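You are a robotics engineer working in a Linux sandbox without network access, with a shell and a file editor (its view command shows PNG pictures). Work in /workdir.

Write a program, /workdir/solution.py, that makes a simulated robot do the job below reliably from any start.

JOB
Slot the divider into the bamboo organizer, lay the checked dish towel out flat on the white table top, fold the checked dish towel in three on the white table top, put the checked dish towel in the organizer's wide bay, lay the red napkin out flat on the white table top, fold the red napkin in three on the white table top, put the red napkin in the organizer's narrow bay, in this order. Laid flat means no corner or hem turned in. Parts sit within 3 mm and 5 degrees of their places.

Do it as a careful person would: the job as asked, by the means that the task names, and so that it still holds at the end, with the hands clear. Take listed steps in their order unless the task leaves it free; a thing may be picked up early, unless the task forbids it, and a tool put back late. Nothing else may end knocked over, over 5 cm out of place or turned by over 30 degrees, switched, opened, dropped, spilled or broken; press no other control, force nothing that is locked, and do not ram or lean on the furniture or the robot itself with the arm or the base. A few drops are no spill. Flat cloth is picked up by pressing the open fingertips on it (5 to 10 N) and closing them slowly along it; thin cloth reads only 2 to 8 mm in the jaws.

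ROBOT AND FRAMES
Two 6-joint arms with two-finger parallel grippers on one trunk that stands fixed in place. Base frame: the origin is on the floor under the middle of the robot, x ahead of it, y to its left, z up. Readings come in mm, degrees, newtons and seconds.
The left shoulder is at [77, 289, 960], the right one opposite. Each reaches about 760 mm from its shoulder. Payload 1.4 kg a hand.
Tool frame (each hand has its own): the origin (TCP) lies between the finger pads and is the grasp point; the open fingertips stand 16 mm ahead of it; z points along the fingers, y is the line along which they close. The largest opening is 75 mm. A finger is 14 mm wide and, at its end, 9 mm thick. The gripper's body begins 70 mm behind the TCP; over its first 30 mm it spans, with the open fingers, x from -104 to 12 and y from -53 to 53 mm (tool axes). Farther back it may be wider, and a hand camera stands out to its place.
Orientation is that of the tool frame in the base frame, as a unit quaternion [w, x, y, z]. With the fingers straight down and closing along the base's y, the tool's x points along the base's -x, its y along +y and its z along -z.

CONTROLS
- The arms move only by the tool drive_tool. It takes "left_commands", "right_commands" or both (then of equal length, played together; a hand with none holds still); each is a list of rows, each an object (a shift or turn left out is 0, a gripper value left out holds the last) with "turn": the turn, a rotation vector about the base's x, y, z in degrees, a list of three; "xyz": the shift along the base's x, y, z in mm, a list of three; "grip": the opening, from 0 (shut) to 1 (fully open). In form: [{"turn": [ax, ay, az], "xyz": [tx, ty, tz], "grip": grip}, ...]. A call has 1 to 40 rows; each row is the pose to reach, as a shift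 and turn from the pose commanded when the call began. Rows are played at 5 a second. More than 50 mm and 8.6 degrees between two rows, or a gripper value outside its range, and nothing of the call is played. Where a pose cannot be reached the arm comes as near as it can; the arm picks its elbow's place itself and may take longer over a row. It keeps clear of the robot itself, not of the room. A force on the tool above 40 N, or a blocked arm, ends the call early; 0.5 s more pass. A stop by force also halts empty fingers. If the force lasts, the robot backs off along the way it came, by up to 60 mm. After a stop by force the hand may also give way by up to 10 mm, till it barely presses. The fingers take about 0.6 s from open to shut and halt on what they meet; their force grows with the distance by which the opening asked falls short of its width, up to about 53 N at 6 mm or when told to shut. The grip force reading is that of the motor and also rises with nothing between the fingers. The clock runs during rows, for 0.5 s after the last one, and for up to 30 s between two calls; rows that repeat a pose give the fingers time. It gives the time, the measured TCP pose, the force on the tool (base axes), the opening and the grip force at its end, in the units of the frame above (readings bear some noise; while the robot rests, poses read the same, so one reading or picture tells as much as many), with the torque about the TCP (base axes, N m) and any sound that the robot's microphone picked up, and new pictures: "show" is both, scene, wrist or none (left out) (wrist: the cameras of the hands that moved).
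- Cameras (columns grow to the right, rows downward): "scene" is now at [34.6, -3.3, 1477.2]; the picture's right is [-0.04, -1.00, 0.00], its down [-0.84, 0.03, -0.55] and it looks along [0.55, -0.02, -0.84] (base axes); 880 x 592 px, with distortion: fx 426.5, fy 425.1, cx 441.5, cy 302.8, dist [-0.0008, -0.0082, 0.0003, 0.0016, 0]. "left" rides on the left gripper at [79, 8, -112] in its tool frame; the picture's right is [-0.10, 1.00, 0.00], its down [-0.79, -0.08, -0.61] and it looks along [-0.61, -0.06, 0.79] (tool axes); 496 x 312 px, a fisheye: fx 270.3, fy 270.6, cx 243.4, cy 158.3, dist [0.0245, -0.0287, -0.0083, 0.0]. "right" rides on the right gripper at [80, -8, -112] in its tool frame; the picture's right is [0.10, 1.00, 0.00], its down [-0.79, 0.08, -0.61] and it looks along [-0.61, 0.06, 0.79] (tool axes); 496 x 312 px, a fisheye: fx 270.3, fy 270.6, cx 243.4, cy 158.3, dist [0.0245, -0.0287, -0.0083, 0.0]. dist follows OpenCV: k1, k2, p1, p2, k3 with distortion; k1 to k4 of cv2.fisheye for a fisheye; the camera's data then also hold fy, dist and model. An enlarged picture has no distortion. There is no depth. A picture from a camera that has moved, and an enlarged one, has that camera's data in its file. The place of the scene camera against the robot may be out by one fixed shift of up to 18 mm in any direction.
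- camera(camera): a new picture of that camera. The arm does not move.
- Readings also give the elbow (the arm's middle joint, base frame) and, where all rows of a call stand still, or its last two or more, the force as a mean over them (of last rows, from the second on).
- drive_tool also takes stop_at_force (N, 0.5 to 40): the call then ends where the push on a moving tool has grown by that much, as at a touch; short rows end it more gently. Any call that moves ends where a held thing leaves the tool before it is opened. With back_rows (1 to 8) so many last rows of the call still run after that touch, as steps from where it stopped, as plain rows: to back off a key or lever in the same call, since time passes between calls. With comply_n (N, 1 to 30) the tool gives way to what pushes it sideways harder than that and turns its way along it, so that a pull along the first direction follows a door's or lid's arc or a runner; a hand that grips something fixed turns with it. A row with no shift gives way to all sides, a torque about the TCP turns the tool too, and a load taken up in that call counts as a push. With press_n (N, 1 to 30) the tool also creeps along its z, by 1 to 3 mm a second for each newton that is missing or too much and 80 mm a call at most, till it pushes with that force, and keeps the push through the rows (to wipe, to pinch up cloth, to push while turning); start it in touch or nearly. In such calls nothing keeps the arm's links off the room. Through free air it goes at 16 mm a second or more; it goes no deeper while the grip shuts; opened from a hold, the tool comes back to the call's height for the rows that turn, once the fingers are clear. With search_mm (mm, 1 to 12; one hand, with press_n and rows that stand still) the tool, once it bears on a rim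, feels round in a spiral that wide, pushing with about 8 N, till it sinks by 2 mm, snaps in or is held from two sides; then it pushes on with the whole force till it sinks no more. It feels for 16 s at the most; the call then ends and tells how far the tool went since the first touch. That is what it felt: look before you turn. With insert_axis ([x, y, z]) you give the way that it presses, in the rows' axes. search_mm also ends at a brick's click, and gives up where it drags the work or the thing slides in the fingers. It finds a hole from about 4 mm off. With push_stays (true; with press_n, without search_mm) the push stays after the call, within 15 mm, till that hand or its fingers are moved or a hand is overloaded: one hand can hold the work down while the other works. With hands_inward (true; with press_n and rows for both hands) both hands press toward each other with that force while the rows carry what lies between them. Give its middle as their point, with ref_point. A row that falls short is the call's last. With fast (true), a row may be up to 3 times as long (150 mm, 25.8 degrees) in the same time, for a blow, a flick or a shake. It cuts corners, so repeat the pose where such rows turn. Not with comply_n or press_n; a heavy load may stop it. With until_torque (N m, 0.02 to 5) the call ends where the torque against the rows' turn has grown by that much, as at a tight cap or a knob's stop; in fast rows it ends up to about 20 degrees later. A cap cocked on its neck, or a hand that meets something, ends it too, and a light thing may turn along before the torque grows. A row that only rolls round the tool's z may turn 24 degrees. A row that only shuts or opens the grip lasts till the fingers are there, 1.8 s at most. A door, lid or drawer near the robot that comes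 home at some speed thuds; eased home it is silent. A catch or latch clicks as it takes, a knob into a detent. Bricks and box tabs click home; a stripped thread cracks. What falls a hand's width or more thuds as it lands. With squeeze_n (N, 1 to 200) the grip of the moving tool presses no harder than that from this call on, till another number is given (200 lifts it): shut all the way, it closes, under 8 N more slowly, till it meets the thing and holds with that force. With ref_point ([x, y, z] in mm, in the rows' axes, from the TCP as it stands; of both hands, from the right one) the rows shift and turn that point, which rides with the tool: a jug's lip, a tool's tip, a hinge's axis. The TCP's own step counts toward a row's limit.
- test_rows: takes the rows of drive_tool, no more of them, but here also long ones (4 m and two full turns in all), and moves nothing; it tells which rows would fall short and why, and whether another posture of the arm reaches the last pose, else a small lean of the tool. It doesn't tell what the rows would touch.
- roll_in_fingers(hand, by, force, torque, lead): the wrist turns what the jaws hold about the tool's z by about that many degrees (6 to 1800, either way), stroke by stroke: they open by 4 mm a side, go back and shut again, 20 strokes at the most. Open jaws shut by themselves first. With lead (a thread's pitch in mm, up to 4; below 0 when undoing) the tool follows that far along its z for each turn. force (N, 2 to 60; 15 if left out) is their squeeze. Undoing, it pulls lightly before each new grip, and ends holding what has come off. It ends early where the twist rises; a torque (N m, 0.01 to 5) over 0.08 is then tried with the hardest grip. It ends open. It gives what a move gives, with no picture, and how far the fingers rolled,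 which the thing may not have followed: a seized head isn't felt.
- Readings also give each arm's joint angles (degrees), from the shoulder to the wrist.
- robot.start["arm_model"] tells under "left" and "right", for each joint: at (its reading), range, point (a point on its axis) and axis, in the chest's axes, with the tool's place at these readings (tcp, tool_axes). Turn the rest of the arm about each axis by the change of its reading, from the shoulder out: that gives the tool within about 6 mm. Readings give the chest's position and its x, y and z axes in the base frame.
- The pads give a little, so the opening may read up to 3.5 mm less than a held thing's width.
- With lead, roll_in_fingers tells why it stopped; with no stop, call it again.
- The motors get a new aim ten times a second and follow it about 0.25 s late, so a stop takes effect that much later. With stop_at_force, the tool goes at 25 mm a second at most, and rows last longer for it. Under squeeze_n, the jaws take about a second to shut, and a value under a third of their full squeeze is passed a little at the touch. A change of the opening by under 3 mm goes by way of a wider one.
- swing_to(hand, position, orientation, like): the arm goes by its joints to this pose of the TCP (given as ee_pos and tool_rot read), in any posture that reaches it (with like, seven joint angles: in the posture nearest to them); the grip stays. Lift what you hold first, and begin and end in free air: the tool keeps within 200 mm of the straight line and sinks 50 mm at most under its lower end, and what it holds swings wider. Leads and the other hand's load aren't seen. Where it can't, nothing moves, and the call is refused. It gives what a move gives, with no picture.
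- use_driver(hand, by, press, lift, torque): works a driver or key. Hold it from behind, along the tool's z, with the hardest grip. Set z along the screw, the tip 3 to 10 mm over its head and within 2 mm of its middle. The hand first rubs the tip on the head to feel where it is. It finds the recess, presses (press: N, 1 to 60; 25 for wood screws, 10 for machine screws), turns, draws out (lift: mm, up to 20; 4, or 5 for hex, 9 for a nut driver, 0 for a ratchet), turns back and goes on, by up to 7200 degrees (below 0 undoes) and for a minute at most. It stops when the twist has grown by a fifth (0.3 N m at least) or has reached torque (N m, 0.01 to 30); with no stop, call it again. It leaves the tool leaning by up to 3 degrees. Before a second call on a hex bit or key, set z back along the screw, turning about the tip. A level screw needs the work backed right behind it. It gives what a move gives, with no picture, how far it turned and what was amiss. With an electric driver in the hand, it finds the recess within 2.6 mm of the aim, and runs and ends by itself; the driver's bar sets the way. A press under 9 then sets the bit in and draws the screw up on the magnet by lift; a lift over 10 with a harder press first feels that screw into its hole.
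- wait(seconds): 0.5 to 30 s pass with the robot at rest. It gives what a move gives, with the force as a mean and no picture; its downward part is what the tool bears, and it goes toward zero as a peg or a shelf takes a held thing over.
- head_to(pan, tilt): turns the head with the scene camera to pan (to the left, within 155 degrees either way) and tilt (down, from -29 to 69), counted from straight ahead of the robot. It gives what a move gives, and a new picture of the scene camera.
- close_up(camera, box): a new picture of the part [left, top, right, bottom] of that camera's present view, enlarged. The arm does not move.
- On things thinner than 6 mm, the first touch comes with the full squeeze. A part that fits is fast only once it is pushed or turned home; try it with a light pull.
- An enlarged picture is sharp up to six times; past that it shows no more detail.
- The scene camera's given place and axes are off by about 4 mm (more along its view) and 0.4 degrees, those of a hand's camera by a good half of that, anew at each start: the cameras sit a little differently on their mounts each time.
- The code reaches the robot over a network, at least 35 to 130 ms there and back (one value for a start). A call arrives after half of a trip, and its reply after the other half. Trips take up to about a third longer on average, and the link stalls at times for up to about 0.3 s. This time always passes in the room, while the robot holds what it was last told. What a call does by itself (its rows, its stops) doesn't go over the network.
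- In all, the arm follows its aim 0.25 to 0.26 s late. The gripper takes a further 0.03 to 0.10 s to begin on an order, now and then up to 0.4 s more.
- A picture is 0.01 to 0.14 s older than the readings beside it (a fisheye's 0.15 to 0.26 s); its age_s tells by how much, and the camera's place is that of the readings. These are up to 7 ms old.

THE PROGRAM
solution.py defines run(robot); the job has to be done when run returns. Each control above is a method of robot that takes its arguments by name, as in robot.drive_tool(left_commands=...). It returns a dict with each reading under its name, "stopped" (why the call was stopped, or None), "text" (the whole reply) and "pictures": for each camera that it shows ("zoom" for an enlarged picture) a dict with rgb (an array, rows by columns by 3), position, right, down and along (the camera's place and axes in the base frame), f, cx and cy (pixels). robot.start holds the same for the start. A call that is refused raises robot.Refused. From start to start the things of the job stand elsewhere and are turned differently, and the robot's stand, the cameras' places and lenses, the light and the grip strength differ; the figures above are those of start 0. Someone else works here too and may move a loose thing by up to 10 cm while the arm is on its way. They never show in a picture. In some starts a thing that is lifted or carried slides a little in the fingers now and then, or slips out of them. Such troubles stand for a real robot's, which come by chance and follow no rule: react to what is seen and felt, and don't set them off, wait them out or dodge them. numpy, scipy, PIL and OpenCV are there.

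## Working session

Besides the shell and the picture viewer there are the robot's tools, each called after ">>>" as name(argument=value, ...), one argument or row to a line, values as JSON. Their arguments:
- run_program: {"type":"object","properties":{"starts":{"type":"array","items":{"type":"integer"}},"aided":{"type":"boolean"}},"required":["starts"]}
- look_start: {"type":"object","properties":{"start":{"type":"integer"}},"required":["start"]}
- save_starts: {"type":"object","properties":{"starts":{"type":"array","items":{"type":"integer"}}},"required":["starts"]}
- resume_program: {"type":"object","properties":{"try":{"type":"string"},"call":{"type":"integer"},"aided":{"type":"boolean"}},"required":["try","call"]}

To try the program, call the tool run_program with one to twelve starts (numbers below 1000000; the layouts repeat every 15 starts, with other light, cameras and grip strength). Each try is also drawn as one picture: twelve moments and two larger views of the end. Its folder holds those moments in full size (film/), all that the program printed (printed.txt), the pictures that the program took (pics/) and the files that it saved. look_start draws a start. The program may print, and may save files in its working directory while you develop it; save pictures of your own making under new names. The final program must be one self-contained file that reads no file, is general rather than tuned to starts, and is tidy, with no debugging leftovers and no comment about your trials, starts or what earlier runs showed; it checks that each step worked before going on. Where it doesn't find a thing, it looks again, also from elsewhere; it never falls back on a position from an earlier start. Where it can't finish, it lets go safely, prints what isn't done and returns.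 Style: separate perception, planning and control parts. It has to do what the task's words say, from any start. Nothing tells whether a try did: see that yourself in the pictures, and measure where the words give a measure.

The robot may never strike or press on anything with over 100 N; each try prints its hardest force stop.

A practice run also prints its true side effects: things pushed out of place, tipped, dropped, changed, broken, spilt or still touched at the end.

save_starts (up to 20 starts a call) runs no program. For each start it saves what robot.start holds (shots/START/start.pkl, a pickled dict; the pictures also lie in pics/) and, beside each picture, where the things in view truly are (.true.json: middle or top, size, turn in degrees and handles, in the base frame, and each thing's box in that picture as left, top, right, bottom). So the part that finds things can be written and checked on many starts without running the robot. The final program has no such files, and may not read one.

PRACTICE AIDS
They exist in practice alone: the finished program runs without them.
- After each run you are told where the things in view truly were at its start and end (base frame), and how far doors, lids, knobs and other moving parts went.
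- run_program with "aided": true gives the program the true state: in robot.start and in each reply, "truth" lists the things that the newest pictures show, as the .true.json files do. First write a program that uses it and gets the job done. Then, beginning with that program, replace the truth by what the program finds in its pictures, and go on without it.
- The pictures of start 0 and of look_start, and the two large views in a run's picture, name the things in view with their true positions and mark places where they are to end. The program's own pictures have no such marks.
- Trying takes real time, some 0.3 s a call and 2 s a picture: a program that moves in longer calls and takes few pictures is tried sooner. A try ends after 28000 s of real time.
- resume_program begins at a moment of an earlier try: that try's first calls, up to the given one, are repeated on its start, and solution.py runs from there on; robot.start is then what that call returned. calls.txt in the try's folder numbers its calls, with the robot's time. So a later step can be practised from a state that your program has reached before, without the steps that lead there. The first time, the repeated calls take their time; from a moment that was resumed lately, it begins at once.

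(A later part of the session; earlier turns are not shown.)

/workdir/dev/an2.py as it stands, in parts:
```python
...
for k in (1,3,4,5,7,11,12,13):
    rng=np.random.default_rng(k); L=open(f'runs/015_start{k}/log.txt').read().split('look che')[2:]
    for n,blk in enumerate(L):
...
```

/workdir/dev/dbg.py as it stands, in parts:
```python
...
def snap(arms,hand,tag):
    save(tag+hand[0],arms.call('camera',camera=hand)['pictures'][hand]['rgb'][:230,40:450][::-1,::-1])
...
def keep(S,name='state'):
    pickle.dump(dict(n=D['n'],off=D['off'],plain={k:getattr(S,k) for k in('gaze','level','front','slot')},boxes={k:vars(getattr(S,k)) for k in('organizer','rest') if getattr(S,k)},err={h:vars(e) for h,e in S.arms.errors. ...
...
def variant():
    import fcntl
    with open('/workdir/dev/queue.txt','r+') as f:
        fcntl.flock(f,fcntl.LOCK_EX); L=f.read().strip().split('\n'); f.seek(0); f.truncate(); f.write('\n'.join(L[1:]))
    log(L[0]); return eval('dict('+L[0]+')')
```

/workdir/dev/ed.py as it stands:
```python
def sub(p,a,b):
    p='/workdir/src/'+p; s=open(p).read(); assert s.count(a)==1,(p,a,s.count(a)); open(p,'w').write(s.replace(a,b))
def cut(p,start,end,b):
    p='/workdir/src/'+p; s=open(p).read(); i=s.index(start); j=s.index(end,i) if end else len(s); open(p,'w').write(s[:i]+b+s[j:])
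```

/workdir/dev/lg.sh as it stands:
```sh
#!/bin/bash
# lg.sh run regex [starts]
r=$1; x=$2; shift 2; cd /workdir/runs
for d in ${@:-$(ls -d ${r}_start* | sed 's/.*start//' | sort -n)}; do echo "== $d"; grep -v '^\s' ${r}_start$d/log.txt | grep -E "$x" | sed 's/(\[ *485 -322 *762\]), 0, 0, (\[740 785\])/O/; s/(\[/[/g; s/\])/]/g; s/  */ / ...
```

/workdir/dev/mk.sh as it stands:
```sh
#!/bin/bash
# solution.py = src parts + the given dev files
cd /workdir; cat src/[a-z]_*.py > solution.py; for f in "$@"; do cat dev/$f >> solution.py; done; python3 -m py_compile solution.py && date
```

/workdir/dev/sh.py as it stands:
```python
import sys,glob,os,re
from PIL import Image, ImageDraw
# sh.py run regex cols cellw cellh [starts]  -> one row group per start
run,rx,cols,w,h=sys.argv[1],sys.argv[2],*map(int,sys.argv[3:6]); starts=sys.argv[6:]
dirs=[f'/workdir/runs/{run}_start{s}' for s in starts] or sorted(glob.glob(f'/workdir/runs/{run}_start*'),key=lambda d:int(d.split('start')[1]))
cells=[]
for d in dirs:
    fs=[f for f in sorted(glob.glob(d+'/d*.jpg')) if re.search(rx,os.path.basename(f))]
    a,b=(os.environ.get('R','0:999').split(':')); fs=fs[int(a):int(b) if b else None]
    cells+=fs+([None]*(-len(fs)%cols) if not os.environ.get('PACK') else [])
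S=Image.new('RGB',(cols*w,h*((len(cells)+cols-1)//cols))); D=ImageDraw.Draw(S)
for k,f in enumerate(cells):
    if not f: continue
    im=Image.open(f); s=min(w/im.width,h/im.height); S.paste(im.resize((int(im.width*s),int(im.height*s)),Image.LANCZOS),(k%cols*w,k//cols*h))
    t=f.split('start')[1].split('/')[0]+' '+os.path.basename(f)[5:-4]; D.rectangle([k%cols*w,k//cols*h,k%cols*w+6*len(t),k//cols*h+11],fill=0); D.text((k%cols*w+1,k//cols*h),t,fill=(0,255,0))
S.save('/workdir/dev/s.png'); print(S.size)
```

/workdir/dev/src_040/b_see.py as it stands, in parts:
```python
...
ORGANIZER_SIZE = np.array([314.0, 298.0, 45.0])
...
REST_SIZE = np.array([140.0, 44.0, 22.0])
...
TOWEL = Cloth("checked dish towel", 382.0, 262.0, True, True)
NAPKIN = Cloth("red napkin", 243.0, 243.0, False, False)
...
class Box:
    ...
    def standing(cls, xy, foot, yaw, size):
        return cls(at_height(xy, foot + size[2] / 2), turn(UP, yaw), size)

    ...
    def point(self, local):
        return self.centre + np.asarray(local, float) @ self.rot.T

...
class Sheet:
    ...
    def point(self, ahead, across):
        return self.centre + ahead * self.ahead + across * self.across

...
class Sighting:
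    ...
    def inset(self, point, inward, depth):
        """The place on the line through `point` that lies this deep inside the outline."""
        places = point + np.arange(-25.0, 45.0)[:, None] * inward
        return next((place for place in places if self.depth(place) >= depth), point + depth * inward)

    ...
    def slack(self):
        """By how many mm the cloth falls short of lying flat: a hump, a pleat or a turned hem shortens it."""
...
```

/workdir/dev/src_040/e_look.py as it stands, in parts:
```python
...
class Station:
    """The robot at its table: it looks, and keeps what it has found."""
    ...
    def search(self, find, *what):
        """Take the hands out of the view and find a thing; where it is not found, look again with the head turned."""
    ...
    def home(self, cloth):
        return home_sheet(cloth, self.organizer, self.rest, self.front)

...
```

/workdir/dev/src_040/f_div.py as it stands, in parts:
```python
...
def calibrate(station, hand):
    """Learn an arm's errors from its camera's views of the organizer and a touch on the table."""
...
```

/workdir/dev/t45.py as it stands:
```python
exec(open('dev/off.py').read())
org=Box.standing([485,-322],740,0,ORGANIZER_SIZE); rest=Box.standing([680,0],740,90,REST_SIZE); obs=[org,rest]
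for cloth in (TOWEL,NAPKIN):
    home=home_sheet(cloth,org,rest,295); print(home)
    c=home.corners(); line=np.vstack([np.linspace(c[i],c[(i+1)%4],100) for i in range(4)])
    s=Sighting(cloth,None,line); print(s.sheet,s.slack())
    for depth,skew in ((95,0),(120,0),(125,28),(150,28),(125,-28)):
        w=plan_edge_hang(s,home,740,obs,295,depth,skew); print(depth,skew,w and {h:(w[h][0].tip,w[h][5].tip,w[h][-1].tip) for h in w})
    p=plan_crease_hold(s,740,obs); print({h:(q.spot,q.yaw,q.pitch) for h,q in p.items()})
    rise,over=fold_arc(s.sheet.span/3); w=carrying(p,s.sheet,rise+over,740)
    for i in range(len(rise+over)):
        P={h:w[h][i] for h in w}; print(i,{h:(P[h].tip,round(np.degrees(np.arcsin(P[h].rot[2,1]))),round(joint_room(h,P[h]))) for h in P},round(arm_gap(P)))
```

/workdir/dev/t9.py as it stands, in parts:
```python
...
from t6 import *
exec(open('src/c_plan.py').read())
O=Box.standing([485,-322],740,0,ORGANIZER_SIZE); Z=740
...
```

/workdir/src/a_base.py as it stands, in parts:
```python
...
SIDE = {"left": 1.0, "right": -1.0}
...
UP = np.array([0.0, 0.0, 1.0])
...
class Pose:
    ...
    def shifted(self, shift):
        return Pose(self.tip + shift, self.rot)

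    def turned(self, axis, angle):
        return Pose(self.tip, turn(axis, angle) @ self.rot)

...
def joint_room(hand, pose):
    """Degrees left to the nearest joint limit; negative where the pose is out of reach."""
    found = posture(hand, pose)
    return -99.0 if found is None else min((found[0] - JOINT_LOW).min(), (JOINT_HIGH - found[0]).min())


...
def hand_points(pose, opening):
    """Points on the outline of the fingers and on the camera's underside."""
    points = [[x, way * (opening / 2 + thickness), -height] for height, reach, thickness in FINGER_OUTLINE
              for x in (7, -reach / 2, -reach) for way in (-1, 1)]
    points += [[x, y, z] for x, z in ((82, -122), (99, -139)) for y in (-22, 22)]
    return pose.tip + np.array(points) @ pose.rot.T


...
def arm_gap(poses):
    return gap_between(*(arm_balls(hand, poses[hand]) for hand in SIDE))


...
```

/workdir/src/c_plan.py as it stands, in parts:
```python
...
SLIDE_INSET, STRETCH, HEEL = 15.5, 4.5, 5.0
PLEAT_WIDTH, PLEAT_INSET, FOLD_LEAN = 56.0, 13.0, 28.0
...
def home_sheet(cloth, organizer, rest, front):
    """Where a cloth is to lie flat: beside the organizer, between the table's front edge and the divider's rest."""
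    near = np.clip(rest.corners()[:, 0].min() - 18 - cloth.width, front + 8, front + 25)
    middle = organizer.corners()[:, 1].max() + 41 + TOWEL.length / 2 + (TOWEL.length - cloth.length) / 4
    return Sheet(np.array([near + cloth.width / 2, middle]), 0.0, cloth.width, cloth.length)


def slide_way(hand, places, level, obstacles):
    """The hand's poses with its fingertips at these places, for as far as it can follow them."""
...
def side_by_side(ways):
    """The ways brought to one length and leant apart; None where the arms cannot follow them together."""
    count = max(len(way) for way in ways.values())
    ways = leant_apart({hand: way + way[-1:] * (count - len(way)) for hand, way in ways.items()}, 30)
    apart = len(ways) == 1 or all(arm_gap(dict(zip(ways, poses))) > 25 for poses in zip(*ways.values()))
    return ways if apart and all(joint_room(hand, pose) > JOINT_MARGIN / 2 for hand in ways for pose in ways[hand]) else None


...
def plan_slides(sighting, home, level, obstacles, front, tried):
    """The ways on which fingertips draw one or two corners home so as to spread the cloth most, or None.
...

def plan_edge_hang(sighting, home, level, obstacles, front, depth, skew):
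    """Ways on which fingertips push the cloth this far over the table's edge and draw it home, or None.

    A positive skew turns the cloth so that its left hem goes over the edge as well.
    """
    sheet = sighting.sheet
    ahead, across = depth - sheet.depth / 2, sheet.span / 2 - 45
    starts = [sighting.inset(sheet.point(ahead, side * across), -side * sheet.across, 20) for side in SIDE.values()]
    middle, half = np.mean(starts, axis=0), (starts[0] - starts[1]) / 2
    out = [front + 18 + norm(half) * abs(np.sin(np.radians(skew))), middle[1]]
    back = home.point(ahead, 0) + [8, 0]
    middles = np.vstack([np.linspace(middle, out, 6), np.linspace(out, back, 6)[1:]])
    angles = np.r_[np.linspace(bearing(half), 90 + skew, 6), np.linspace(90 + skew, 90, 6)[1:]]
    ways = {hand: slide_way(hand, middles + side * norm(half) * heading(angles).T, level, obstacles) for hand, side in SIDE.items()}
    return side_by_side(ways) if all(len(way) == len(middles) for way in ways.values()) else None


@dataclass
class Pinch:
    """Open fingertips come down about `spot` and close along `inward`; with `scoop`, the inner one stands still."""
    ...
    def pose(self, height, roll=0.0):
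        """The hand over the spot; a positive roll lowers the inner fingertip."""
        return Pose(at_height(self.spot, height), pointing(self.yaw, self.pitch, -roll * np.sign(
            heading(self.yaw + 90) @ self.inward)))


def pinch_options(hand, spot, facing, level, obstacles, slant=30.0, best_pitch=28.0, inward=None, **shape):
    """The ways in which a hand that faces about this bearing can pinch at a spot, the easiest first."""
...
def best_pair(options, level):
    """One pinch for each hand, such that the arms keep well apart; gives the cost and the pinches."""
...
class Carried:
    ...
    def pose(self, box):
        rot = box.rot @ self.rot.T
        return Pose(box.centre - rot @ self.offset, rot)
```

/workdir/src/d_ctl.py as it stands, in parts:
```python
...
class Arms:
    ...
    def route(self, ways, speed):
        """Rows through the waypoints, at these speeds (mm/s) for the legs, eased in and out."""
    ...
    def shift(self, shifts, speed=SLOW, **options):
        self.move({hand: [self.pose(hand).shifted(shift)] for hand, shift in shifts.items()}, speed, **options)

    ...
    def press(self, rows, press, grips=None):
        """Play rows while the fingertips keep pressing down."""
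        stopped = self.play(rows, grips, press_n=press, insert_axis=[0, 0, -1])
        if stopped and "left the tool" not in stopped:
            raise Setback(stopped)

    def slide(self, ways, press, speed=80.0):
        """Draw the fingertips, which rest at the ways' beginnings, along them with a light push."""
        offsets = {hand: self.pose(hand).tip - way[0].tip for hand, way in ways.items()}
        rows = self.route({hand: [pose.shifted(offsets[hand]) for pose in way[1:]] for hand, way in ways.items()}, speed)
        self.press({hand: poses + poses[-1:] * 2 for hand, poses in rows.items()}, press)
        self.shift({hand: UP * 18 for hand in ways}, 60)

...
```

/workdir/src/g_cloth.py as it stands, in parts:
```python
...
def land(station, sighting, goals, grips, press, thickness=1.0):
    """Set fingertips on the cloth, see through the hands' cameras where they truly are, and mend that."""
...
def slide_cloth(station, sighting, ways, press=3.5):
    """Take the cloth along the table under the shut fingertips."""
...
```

View /workdir/dev/s1.png

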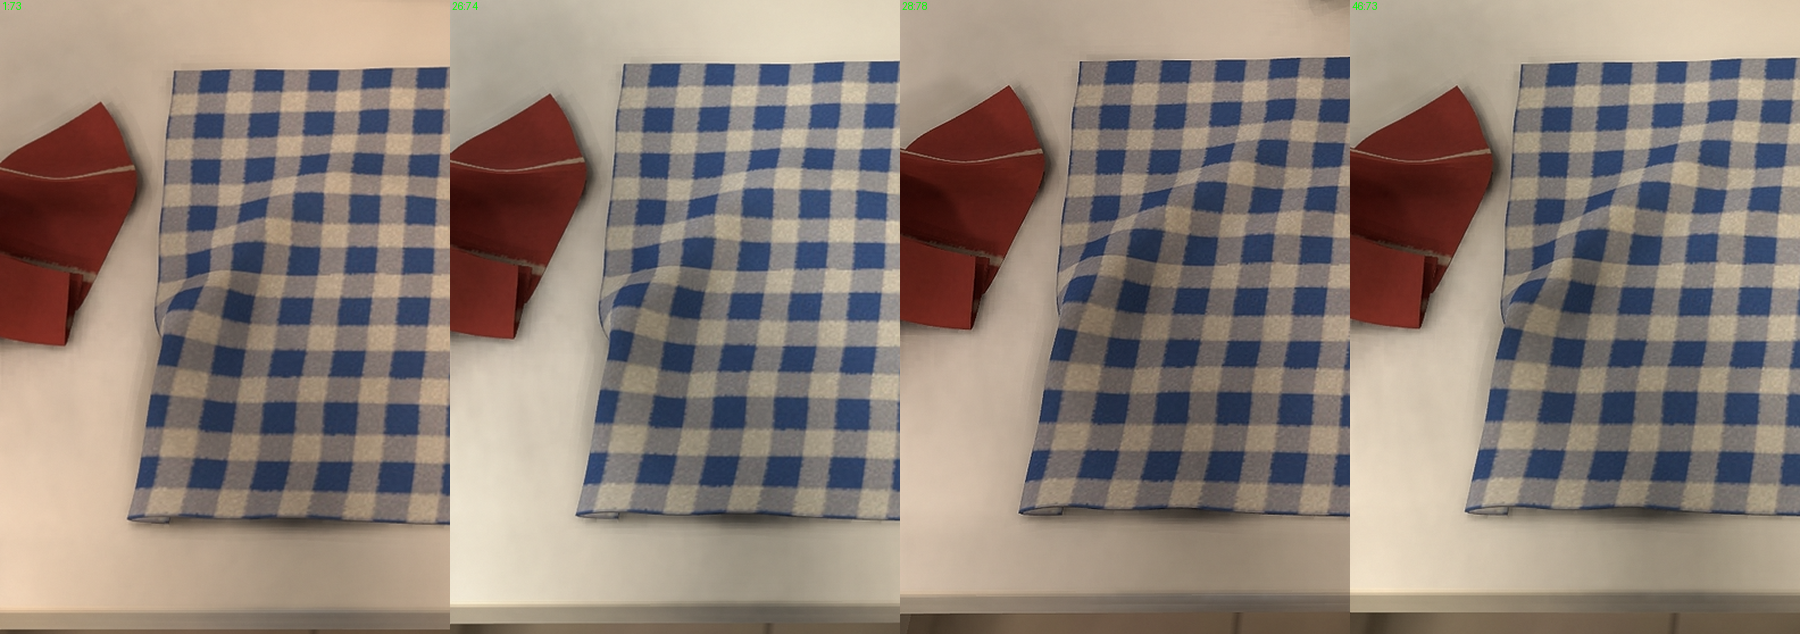

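View /workdir/dev/s.png

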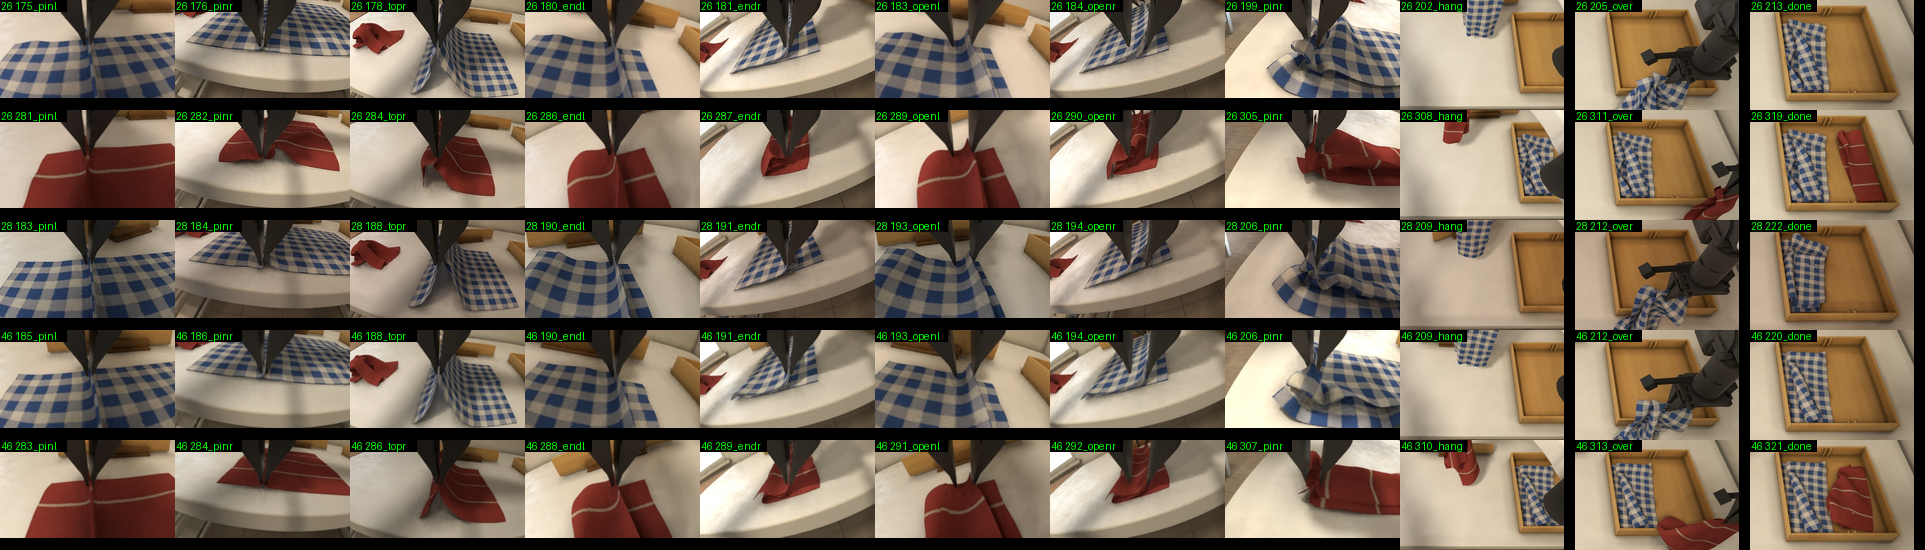

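```bash
cd /workdir && cat > /tmp/e.py <<'E'
exec(open('dev/ed.py').read())
cut('c_plan.py','def plan_edge_hang','@dataclass\nclass Pinch','''def plan_edge_hang(sighting, home, level, obstacles, front, margin=SLIDE_INSET):
    """Ways on which fingertips on the far corners push the cloth over the table's edge and draw it home, or None."""
    sheet, ways = sighting.sheet, {}
    for hand, side in SIDE.items():
        start = sighting.inset(sheet.point(sheet.depth / 2, side * (sheet.span / 2 - 25)), -sheet.ahead, 0) - margin * sheet.ahead
        start = sighting.inset(start, -side * sheet.across, SLIDE_INSET)
        back = home.point(home.depth / 2 - margin, side * (home.span / 2 - SLIDE_INSET + STRETCH))
        out = [front + 22, back[1]]
        places = np.vstack([np.linspace(start, out, 7), np.linspace(out, back, 7)[1:]])
        ways[hand] = slide_way(hand, places, level, obstacles)
        if len(ways[hand]) < len(places):
            return None
    return side_by_side(ways)


''')
E
python3 /tmp/e.py; cat > dev/y8.py <<'E'
def ready(robot):
    S=Station(robot); S.search(S.survey); calibrate(S,'right'); calibrate(S,'left'); d,S.rest=S.search(S.find_divider); return S
@guarded
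def run(robot):
    S=ready(robot); A=S.arms; keep(S,'s0'); v=variant(); cloth=TOWEL; home=S.home(cloth); tried=Counter()
    for k in range(2):
        s=S.search(S.find_cloth,cloth); slide_cloth(S,s,plan_slides(s,home,S.level,S.obstacles,S.front,tried))
    for k in range(2):
        s=S.search(S.find_cloth,cloth)
        if s.slack()<8: return
        ways=plan_edge_hang(s,home,S.level,S.obstacles,S.front,v['m'])
        land(S,s,{h:w[0] for h,w in ways.items()},dict.fromkeys(ways,0),3.5)
        if k==0:
            offsets={h:A.pose(h).tip-w[0].tip for h,w in ways.items()}
            for a,b in ((1,3),(3,5),(5,7),(7,13)):
                rows=A.route({h:[p.shifted(offsets[h]) for p in w[a:b]] for h,w in ways.items()},v.get('v',80)); A.press(rows,3.5); snap(A,'left','hang')
            A.shift({h:UP*18 for h in ways},60)
        else: A.slide(ways,3.5)
    s=S.search(S.find_cloth,cloth)
E
sed -i 's/for depth,skew in.*/for m in (15.5,50,90):/; s/plan_edge_hang(s,home,740,obs,295,depth,skew); print(depth,skew,/plan_edge_hang(s,home,740,obs,295,m); print(m,/; s/w\[h\]\[5\]/w[h][6]/' dev/t45.py; python3 dev/t45.py | grep -E '^(15.5|50|90)'; printf 'm=15.5\nm=15.5\nm=15.5\nm=50\nm=50\nm=90\nm=90\nm=15.5,v=40' > dev/queue.txt; dev/mk.sh dbg.py y8.py
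```

```text
15.5 {'left': (array([571.5, 233.4, 740. ]), array([321.9, 237.8, 740. ]), array([571.5, 238.4, 740. ])), 'right': (array([ 569.3, -111.8,  740. ]), array([ 317.9, -116.1,  740. ]), array([ 569.3, -116.9,  740. ]))}
50 {'left': (array([537. , 233.3, 740. ]), array([321.9, 237.8, 740. ]), array([537. , 238.4, 740. ])), 'right': (array([ 536.7, -114.2,  740. ]), array([ 321.1, -118.1,  740. ]), array([ 536.7, -119.2,  740. ]))}
90 {'left': (array([496.9, 233.2, 740. ]), array([321.9, 237.8, 740. ]), array([497. , 238.3, 740. ])), 'right': (array([ 496.6, -114. ,  740. ]), array([ 321.1, -118.1,  740. ]), array([ 496.6, -119.1,  740. ]))}
15.5 {'left': (array([552.4, 198.2, 740. ]), array([321.7, 202.5, 740. ]), array([552.4, 203.3, 740. ])), 'right': (array([550.2,  -7.6, 740. ]), array([316.8, -11.8, 740. ]), array([550.3, -12.6, 740. ]))}
50 {'left': (array([517.9, 198.2, 740. ]), array([321.7, 202.5, 740. ]), array([517.9, 203.2, 740. ])), 'right': (array([511.9,  -6.9, 740. ]), array([313.3, -13.4, 740. ]), array([511.4, -12. , 740. ]))}
90 {'left': (array([477.9, 198.1, 740. ]), array([321.7, 202.5, 740. ]), array([477.9, 203.1, 740. ])), 'right': (array([477.1,  -8.9, 740. ]), array([320.4, -13. , 740. ]), array([477.1, -13.9, 740. ]))}
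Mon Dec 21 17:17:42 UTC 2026
```

>>> run_program(
  starts=[1,7,26,28,31,46,37,56],
  aided=true,
)

```text
start 1: the program ran to its end; ended at 127 s after 95 calls; force stops 0; side effects: none; picture: runs/042_start1/film.png
truly, at the start (base frame, mm): bamboo divider middle [677.0, 41.0, 772.0], turned -92.0 degrees; checked dish towel middle [470.0, 49.0, 759.0]; white table top top [635.0, -22.0, 740.0], turned 90.0 degrees; organizer's wide bay top [485.0, -261.0, 744.0], turned 0.0 degrees; red napkin middle [466.0, 353.0, 762.0]; organizer's narrow bay top [485.0, -407.0, 744.0], turned 0.0 degrees; bamboo organizer middle [485.0, -322.0, 762.0], turned 0.0 degrees
truly, at the end (base frame, mm): bamboo divider middle [677.0, 41.0, 772.0], turned -92.0 degrees; checked dish towel middle [430.0, 50.0, 741.0]; white table top top [635.0, -22.0, 740.0], turned 90.0 degrees; organizer's wide bay top [485.0, -261.0, 744.0], turned 0.0 degrees; red napkin middle [466.0, 353.0, 762.0]; organizer's narrow bay top [485.0, -407.0, 744.0], turned 0.0 degrees; bamboo organizer middle [485.0, -322.0, 762.0], turned 0.0 degrees

start 7: the program ran to its end; ended at 133 s after 99 calls; force stops 0; side effects: none; picture: runs/042_start7/film.png
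truly, at the start (base frame, mm): bamboo divider middle [704.0, -12.0, 772.0], turned -117.0 degrees; checked dish towel middle [470.0, 49.0, 759.0]; white table top top [635.0, -22.0, 740.0], turned 90.0 degrees; organizer's wide bay top [485.0, -261.0, 744.0], turned 0.0 degrees; red napkin middle [466.0, 353.0, 762.0]; organizer's narrow bay top [485.0, -407.0, 744.0], turned 0.0 degrees; bamboo organizer middle [485.0, -322.0, 762.0], turned 0.0 degrees; slotted rest middle [704.0, -12.0, 751.0], turned -117.0 degrees
truly, at the end (base frame, mm): bamboo divider middle [704.0, -12.0, 772.0], turned -117.0 degrees; checked dish towel middle [428.0, 58.0, 741.0]; white table top top [635.0, -22.0, 740.0], turned 90.0 degrees; organizer's wide bay top [485.0, -261.0, 744.0], turned 0.0 degrees; red napkin middle [466.0, 353.0, 762.0]; organizer's narrow bay top [485.0, -407.0, 744.0], turned 0.0 degrees; bamboo organizer middle [485.0, -322.0, 762.0], turned 0.0 degrees

start 26: the program ran to its end; ended at 133 s after 97 calls; force stops 0; side effects: none; picture: runs/042_start26/film.png
truly, at the start (base frame, mm): bamboo divider middle [722.0, -64.0, 772.0], turned -88.0 degrees; checked dish towel middle [470.0, 49.0, 759.0]; white table top top [635.0, -22.0, 740.0], turned 90.0 degrees; organizer's wide bay top [485.0, -261.0, 744.0], turned 0.0 degrees; red napkin middle [466.0, 353.0, 762.0]; organizer's narrow bay top [485.0, -407.0, 744.0], turned 0.0 degrees; bamboo organizer middle [485.0, -322.0, 762.0], turned 0.0 degrees
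truly, at the end (base frame, mm): bamboo divider middle [722.0, -64.0, 772.0], turned -88.0 degrees; checked dish towel middle [431.0, 55.0, 741.0]; white table top top [635.0, -22.0, 740.0], turned 90.0 degrees; organizer's wide bay top [485.0, -261.0, 744.0], turned 0.0 degrees; red napkin middle [466.0, 353.0, 762.0]; organizer's narrow bay top [485.0, -407.0, 744.0], turned 0.0 degrees; bamboo organizer middle [485.0, -322.0, 762.0], turned 0.0 degrees

start 28: the program ran to its end; ended at 125 s after 99 calls; force stops 0; side effects: none; picture: runs/042_start28/film.png
truly, at the start (base frame, mm): bamboo divider middle [693.0, 2.0, 772.0], turned -64.0 degrees; checked dish towel middle [470.0, 50.0, 759.0]; white table top top [635.0, -22.0, 740.0], turned 90.0 degrees; organizer's wide bay top [485.0, -260.0, 744.0], turned 0.0 degrees; red napkin middle [466.0, 354.0, 762.0]; organizer's narrow bay top [485.0, -406.0, 744.0], turned 0.0 degrees; bamboo organizer middle [485.0, -322.0, 762.0], turned 0.0 degrees
truly, at the end (base frame, mm): bamboo divider middle [693.0, 2.0, 772.0], turned -64.0 degrees; checked dish towel middle [430.0, 60.0, 741.0]; white table top top [635.0, -22.0, 740.0], turned 90.0 degrees; organizer's wide bay top [485.0, -260.0, 744.0], turned 0.0 degrees; red napkin middle [466.0, 354.0, 762.0]; organizer's narrow bay top [485.0, -406.0, 744.0], turned 0.0 degrees; bamboo organizer middle [485.0, -322.0, 762.0], turned 0.0 degrees

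start 31: the program ran to its end; ended at 125 s after 95 calls; force stops 0; side effects: none; picture: runs/042_start31/film.png
truly, at the start (base frame, mm): bamboo divider middle [677.0, 41.0, 772.0], turned -92.0 degrees; checked dish towel middle [470.0, 49.0, 759.0]; white table top top [635.0, -22.0, 740.0], turned 90.0 degrees; organizer's wide bay top [485.0, -261.0, 744.0], turned 0.0 degrees; red napkin middle [466.0, 353.0, 762.0]; organizer's narrow bay top [485.0, -407.0, 744.0], turned 0.0 degrees; bamboo organizer middle [485.0, -322.0, 762.0], turned 0.0 degrees
truly, at the end (base frame, mm): bamboo divider middle [677.0, 41.0, 772.0], turned -92.0 degrees; checked dish towel middle [431.0, 57.0, 741.0]; white table top top [635.0, -22.0, 740.0], turned 90.0 degrees; organizer's wide bay top [485.0, -261.0, 744.0], turned 0.0 degrees; red napkin middle [466.0, 353.0, 762.0]; organizer's narrow bay top [485.0, -407.0, 744.0], turned 0.0 degrees; bamboo organizer middle [485.0, -322.0, 762.0], turned 0.0 degrees

start 46: the program ran to its end; ended at 128 s after 95 calls; force stops 0; side effects: none; picture: runs/042_start46/film.png
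truly, at the start (base frame, mm): bamboo divider middle [677.0, 41.0, 772.0], turned -92.0 degrees; checked dish towel middle [470.0, 49.0, 759.0]; white table top top [635.0, -22.0, 740.0], turned 90.0 degrees; organizer's wide bay top [485.0, -261.0, 744.0], turned 0.0 degrees; red napkin middle [466.0, 353.0, 762.0]; organizer's narrow bay top [485.0, -407.0, 744.0], turned 0.0 degrees; bamboo organizer middle [485.0, -322.0, 762.0], turned 0.0 degrees; slotted rest middle [677.0, 41.0, 751.0], turned -92.0 degrees
truly, at the end (base frame, mm): bamboo divider middle [677.0, 41.0, 772.0], turned -92.0 degrees; checked dish towel middle [428.0, 35.0, 741.0]; white table top top [635.0, -22.0, 740.0], turned 90.0 degrees; organizer's wide bay top [485.0, -261.0, 744.0], turned 0.0 degrees; red napkin middle [466.0, 353.0, 762.0]; organizer's narrow bay top [485.0, -407.0, 744.0], turned 0.0 degrees; bamboo organizer middle [485.0, -322.0, 762.0], turned 0.0 degrees

start 37: the program ran to its end; ended at 129 s after 87 calls; force stops 0; side effects: none; picture: runs/042_start37/film.png
truly, at the start (base frame, mm): bamboo divider middle [704.0, -12.0, 772.0], turned -117.0 degrees; checked dish towel middle [470.0, 49.0, 759.0]; white table top top [635.0, -22.0, 740.0], turned 90.0 degrees; organizer's wide bay top [485.0, -261.0, 744.0], turned 0.0 degrees; red napkin middle [466.0, 353.0, 762.0]; organizer's narrow bay top [485.0, -407.0, 744.0], turned 0.0 degrees; bamboo organizer middle [485.0, -322.0, 762.0], turned 0.0 degrees
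truly, at the end (base frame, mm): bamboo divider middle [704.0, -12.0, 772.0], turned -117.0 degrees; checked dish towel middle [428.0, 54.0, 741.0]; white table top top [635.0, -22.0, 740.0], turned 90.0 degrees; organizer's wide bay top [485.0, -261.0, 744.0], turned 0.0 degrees; red napkin middle [466.0, 353.0, 762.0]; organizer's narrow bay top [485.0, -407.0, 744.0], turned 0.0 degrees; bamboo organizer middle [485.0, -322.0, 762.0], turned 0.0 degrees

start 56: the program ran to its end; ended at 116 s after 90 calls; force stops 0; side effects: none; picture: runs/042_start56/film.png
truly, at the start (base frame, mm): bamboo divider middle [722.0, -64.0, 772.0], turned -88.0 degrees; checked dish towel middle [470.0, 49.0, 759.0]; white table top top [635.0, -22.0, 740.0], turned 90.0 degrees; organizer's wide bay top [485.0, -261.0, 744.0], turned 0.0 degrees; red napkin middle [466.0, 353.0, 762.0]; organizer's narrow bay top [485.0, -407.0, 744.0], turned 0.0 degrees; bamboo organizer middle [485.0, -322.0, 762.0], turned 0.0 degrees
truly, at the end (base frame, mm): bamboo divider middle [722.0, -64.0, 772.0], turned -88.0 degrees; checked dish towel middle [432.0, 52.0, 741.0]; white table top top [635.0, -22.0, 740.0], turned 90.0 degrees; organizer's wide bay top [485.0, -261.0, 744.0], turned 0.0 degrees; red napkin middle [466.0, 353.0, 762.0]; organizer's narrow bay top [485.0, -407.0, 744.0], turned 0.0 degrees; bamboo organizer middle [485.0, -322.0, 762.0], turned 0.0 degrees
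```

```bash
cd /workdir && W=200 dev/lg.sh 042 'cover (0.9|1)|m=|SETB|Error' | sed 's/ t=[0-9]*//; s/cover //; s/fold.*true//; s/look che//' && R=2:9 python3 dev/sh.py 042 'look|hang' 6 300 190
```

```text
== 1
[45] m=15.5
[73]  0.98 c [458.4 62. ] [263.7 373.4] yaw 0.05 slack 21.45  [[330, 243, 741], [320, -122, 741], [586, -128, 741], [587, 258, 745]] 758.0
[95]  1.02 c [428.2 50.5] [266.4 383.3] yaw 0.43 slack 3.87  [[297, 242, 742], [297, -141, 741], [565, -144, 741], [564, 241, 744]] 744.0
== 7
[45] m=15.5
[77]  0.98 c [453.5 61.9] [263.4 373. ] yaw 0.3 slack 17.21  [[327, 244, 741], [319, -124, 741], [583, -129, 741], [583, 257, 745]] 758.0
[99]  1.03 c [424.8 58.6] [266.7 384.1] yaw -0.16 slack 3.8  [[297, 252, 742], [294, -133, 741], [561, -137, 741], [565, 247, 745]] 745.0
== 26
[47] m=50
[75]  0.99 c [457. 61.7] [264.5 373.1] yaw 0.42 slack 18.42  [[326, 243, 741], [320, -122, 741], [586, -127, 741], [583, 259, 745]] 758.0
[97]  1.03 c [430.6 54.9] [267.9 384.6] yaw 0.89 slack 1.33  [[297, 247, 744], [301, -137, 741], [566, -135, 741], [561, 248, 745]] 745.0
== 28
[45] m=90
[77]  0.99 c [449.2 69.1] [264.8 372.8] yaw 0.5 slack 18.83  [[319, 250, 741], [314, -117, 741], [579, -119, 741], [575, 266, 745]] 758.0
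[99]  1.03 c [428.7 60. ] [267.7 385.6] yaw 0.3 slack 2.62  [[299, 253, 743], [298, -133, 741], [565, -131, 741], [563, 252, 745]] 745.0
== 31
[45] m=90
[73]  0.98 c [455. 65.8] [262.6 373.1] yaw 0.38 slack 19.47  [[325, 245, 742], [318, -118, 741], [583, -125, 741], [580, 260, 745]] 758.0
[95]  1.03 c [431.3 59.1] [266.3 386.7] yaw 0.18 slack 2.55  [[299, 250, 743], [300, -133, 741], [566, -135, 741], [563, 248, 745]] 745.0
== 37
[45] m=15.5,v=40
[69]  0.98 c [450.1 68.4] [263.5 372.2] yaw 0.01 slack 17.48  [[319, 249, 741], [313, -117, 741], [577, -121, 741], [575, 264, 746]] 758.0
[87]  1.03 c [428.3 54.9] [267. 384.3] yaw -0.08 slack 3.01  [[295, 247, 741], [295, -138, 741], [563, -140, 741], [562, 244, 745]] 745.0
== 46
[45] m=15.5
[73]  0.98 c [453.2 67.6] [262.2 372.4] yaw -0.02 slack 18.6  [[323, 247, 741], [315, -118, 741], [580, -123, 741], [580, 263, 745]] 758.0
[95]  1.02 c [427.8 37.1] [266.3 384.2] yaw 0.89 slack 1.74  [[292, 227, 741], [298, -157, 741], [565, -154, 741], [558, 232, 744]] 744.0
== 56
[46] m=50
[71]  0.98 c [453. 67.3] [263. 371.1] yaw 0.4 slack 20.87  [[324, 248, 741], [318, -117, 741], [582, -121, 741], [581, 263, 745]] 758.0
[90]  1.02 c [430.7 52.8] [267.3 384. ] yaw 0.82 slack 1.5  [[298, 244, 741], [302, -139, 741], [567, -138, 741], [562, 245, 745]] 745.0
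(1800, 1520)
```

View /workdir/dev/s.png

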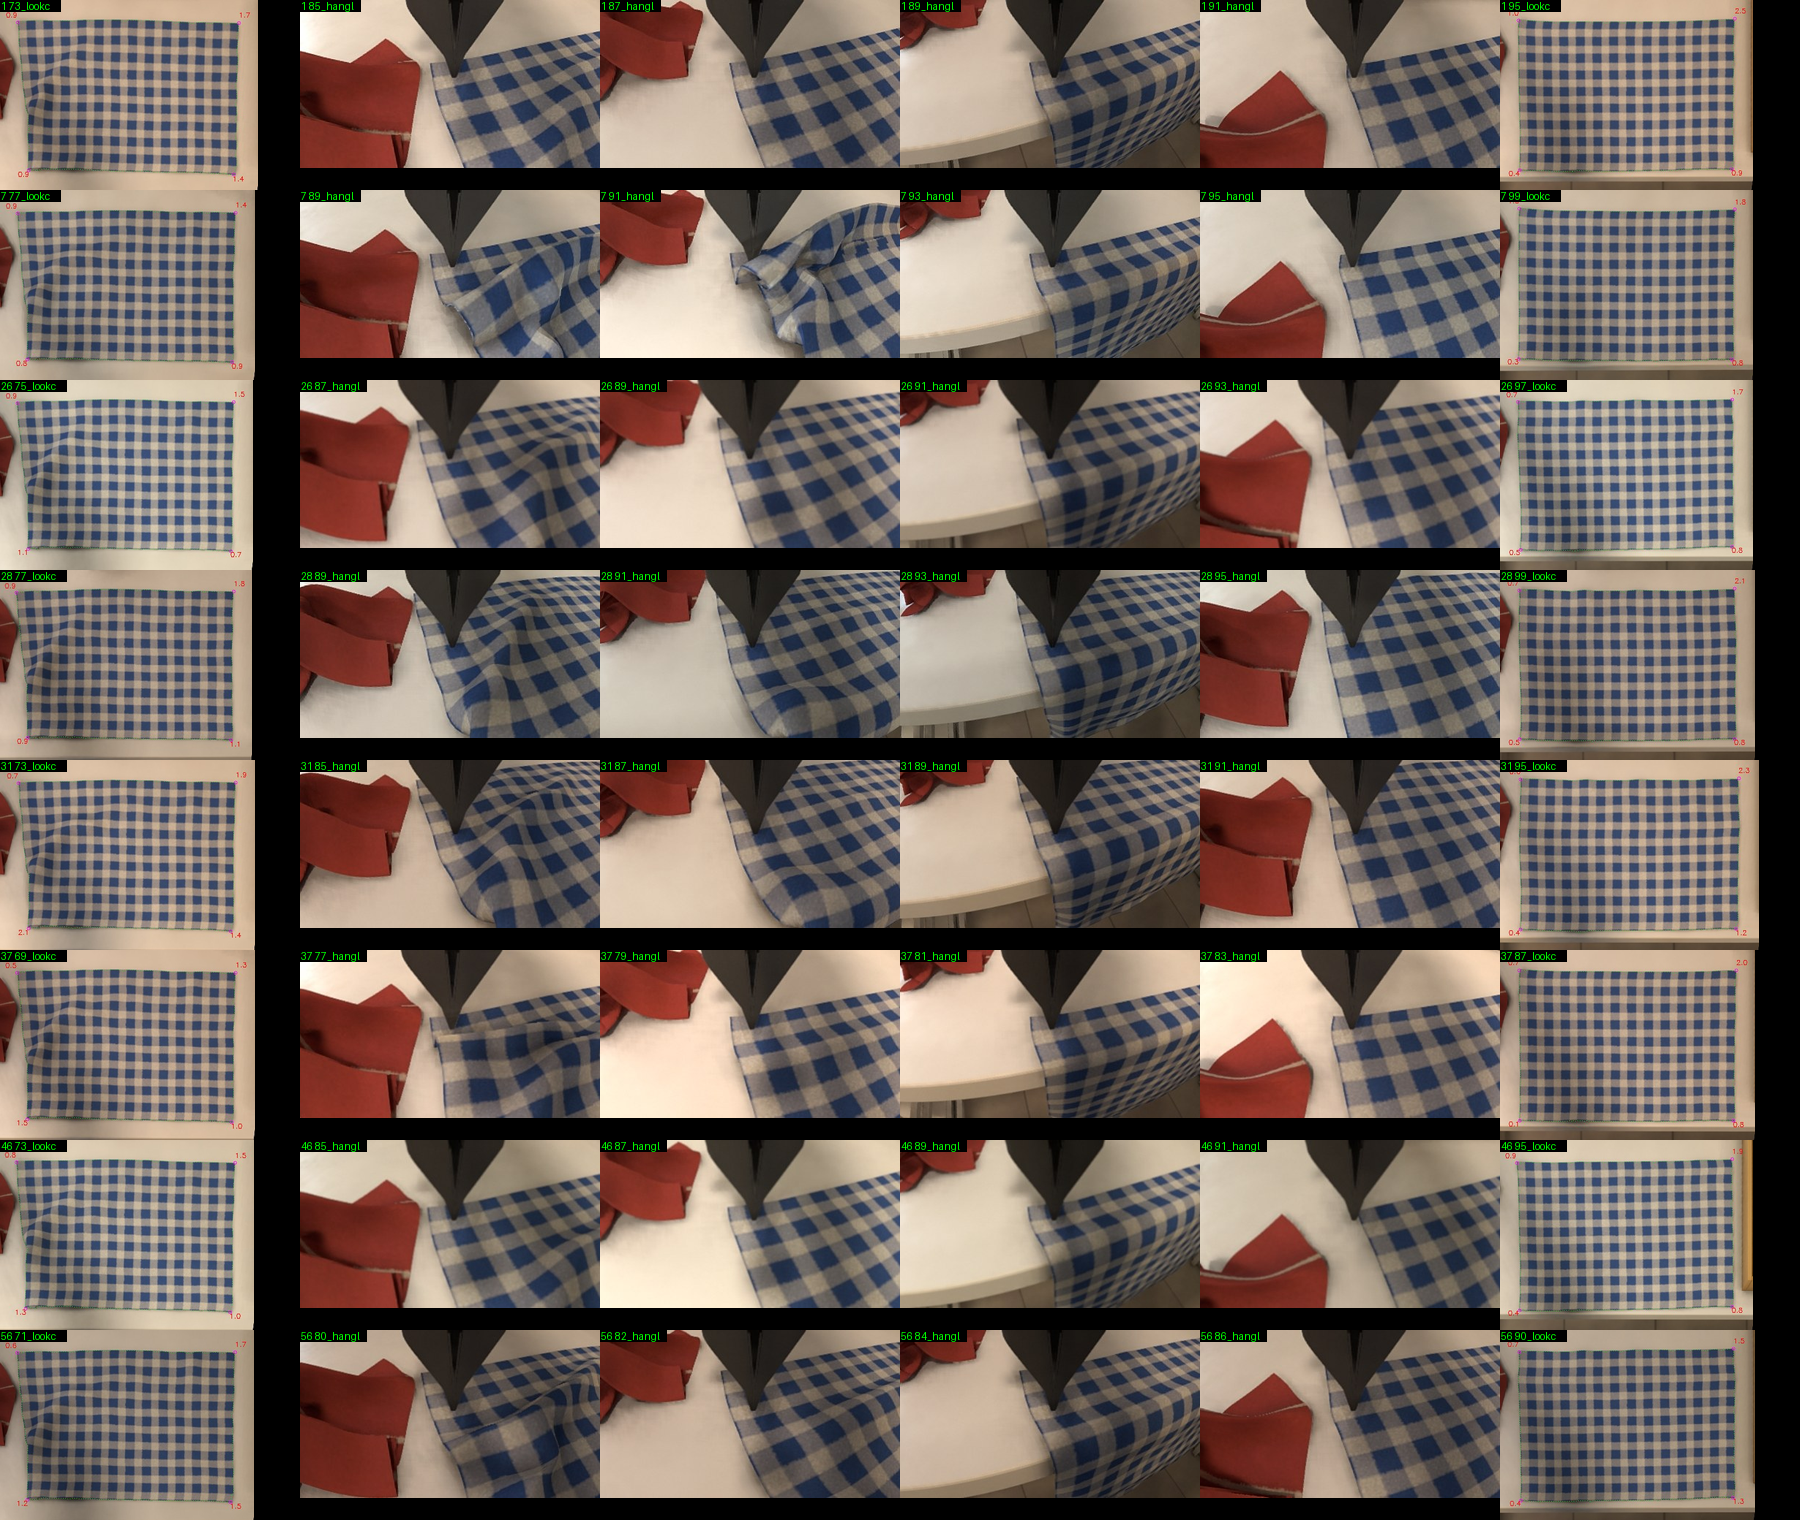

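```bash
cd /workdir && cat > dev/t46.py <<'E'
exec(open('dev/off.py').read())
org=Box.standing([485,-322],740,0,ORGANIZER_SIZE)
for rest in (Box.standing([680,0],740,90,REST_SIZE),Box.standing([612,0],740,90,REST_SIZE)):
  obs=[org,rest]
  for cloth in (TOWEL,NAPKIN):
    home=home_sheet(cloth,org,rest,295); print(home)
    sheet=home
    for sgn in (-1,):
        spots=[sheet.point(end*(sheet.depth/2-PLEAT_INSET)+3,sgn*sheet.span/6) for end in (-1,1)]
        pairs=[best_pair({hand:pinch_options(hand,spot,sheet.yaw,740,obs) for hand,spot in zip(SIDE,order)},740) for order in permutations(spots)]
        c,p=min(pairs,key=lambda q:q[0]); print(round(c,2),{h:(q.spot,q.yaw,q.pitch) for h,q in p.items()})
        pan=sheet.span/3
        for aside,up,lean in ((0,0,0),(0,pan-15,0),(0.5*pan,pan-15,10),(1.0*pan,50,25),(1.33*pan,13,28),(1.33*pan,13,40)):
            P={h:q.pose(740+up).shifted([0,aside,0]).turned([1,0,0],-lean) for h,q in p.items()}
            print('  ',round(aside),round(up),lean,{h:round(joint_room(h,P[h])) for h in P},round(arm_gap(P)), round(min(hand_points(P[h],20)[:,2].min() for h in P)-740))
E
python3 dev/t46.py; grep -h "look che cover 0.[34]" runs/041_start{26,28,46}/log.txt | sed 's/.*true//'
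```

```text
Sheet(centre=array([451.,  59.]), yaw=0.0, depth=262.0, span=382.0)
0.03 {'left': (array([336. ,  -4.7]), np.float64(0.0), np.float64(26.0)), 'right': (array([572. ,  -4.7]), np.float64(0.0), np.float64(32.0))}
   0 0 0 {'left': 65, 'right': 25} 34 -4
   0 112 0 {'left': 46, 'right': 10} 0 109
   64 112 10 {'left': 51, 'right': -99} 40 106
   127 50 25 {'left': 27, 'right': -99} 40 41
   169 13 28 {'left': 22, 'right': -99} 40 3
   169 13 40 {'left': 21, 'right': -99} 40 1
Sheet(centre=array([441.5,  93.8]), yaw=0.0, depth=243.0, span=243.0)
0.06 {'left': (array([553. ,  53.2]), np.float64(0.0), np.float64(32.0)), 'right': (array([336. ,  53.2]), np.float64(0.0), np.float64(26.0))}
   0 0 0 {'left': 47, 'right': 60} 25 -4
   0 66 0 {'left': 43, 'right': 49} 25 62
   40 66 10 {'left': 59, 'right': 25} 20 60
   81 50 25 {'left': 71, 'right': -99} 25 41
   108 13 28 {'left': 69, 'right': -99} 25 3
   108 13 40 {'left': 57, 'right': -99} 25 1
Sheet(centre=array([441.,  59.]), yaw=0.0, depth=262.0, span=382.0)
0.12 {'left': (array([326. ,  -4.7]), np.float64(0.0), np.float64(20.0)), 'right': (array([562. ,  -4.7]), np.float64(0.0), np.float64(26.0))}
   0 0 0 {'left': 62, 'right': 14} 27 -3
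   0 112 0 {'left': 40, 'right': -99} 27 109
   64 112 10 {'left': 55, 'right': -99} 27 107
   127 50 25 {'left': 31, 'right': -99} 27 41
   169 13 28 {'left': 26, 'right': -99} 27 4
   169 13 40 {'left': 25, 'right': -99} 27 2
Sheet(centre=array([441.5,  93.8]), yaw=0.0, depth=243.0, span=243.0)
0.06 {'left': (array([553. ,  53.2]), np.float64(0.0), np.float64(32.0)), 'right': (array([336. ,  53.2]), np.float64(0.0), np.float64(26.0))}
   0 0 0 {'left': 47, 'right': 60} 25 -4
   0 66 0 {'left': 43, 'right': 49} 25 62
   40 66 10 {'left': 59, 'right': 25} 20 60
   81 50 25 {'left': 71, 'right': -99} 25 41
   108 13 28 {'left': 69, 'right': -99} 25 3
   108 13 40 {'left': 57, 'right': -99} 25 1
 [[371, 108, 741], [403, -46, 741], [545, -16, 748], [517, 165, 743]] 799.0
 [[322, -75, 741], [588, -85, 741], [594, 72, 741], [327, 79, 741]] 757.0
 [[371, 108, 741], [403, -45, 741], [545, -16, 748], [517, 165, 743]] 799.0
 [[325, -61, 741], [589, -67, 741], [587, 68, 765], [323, 94, 741]] 769.0
 [[323, -48, 741], [579, -93, 741], [604, 65, 745], [340, 101, 743]] 759.0
```

```bash
cd /workdir && python3 dev/sh.py 041 '(19[89]|20[0-9]|21[0-9]|22[0-2]|30[5-9]|31[0-9]|32[01])_(pin|hang|over|done)' 4 440 290 26 46; grep -E "^\[(29[6-9]|30[0-7]) " runs/041_start46/log.txt | cut -c1-160
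```

```text
(1760, 1160)
[296 t=471] look red cover 0.37 c [447.8  65.5] [249.8  86.4] yaw -2.12 slack inf fold 7.56 | true [[322, 29, 741], [564, 12, 741], [565, 104, 749], [326, 115, 
[296 t=471] keep foldr
[301 t=480] match right [ 1. -3.] 0.99 z -0.41 off [-2.2  3.5]
[304 t=484] again {'right': ([-0.2,  0.2])}
[306 t=488] pinched {'right': 13.9}
```

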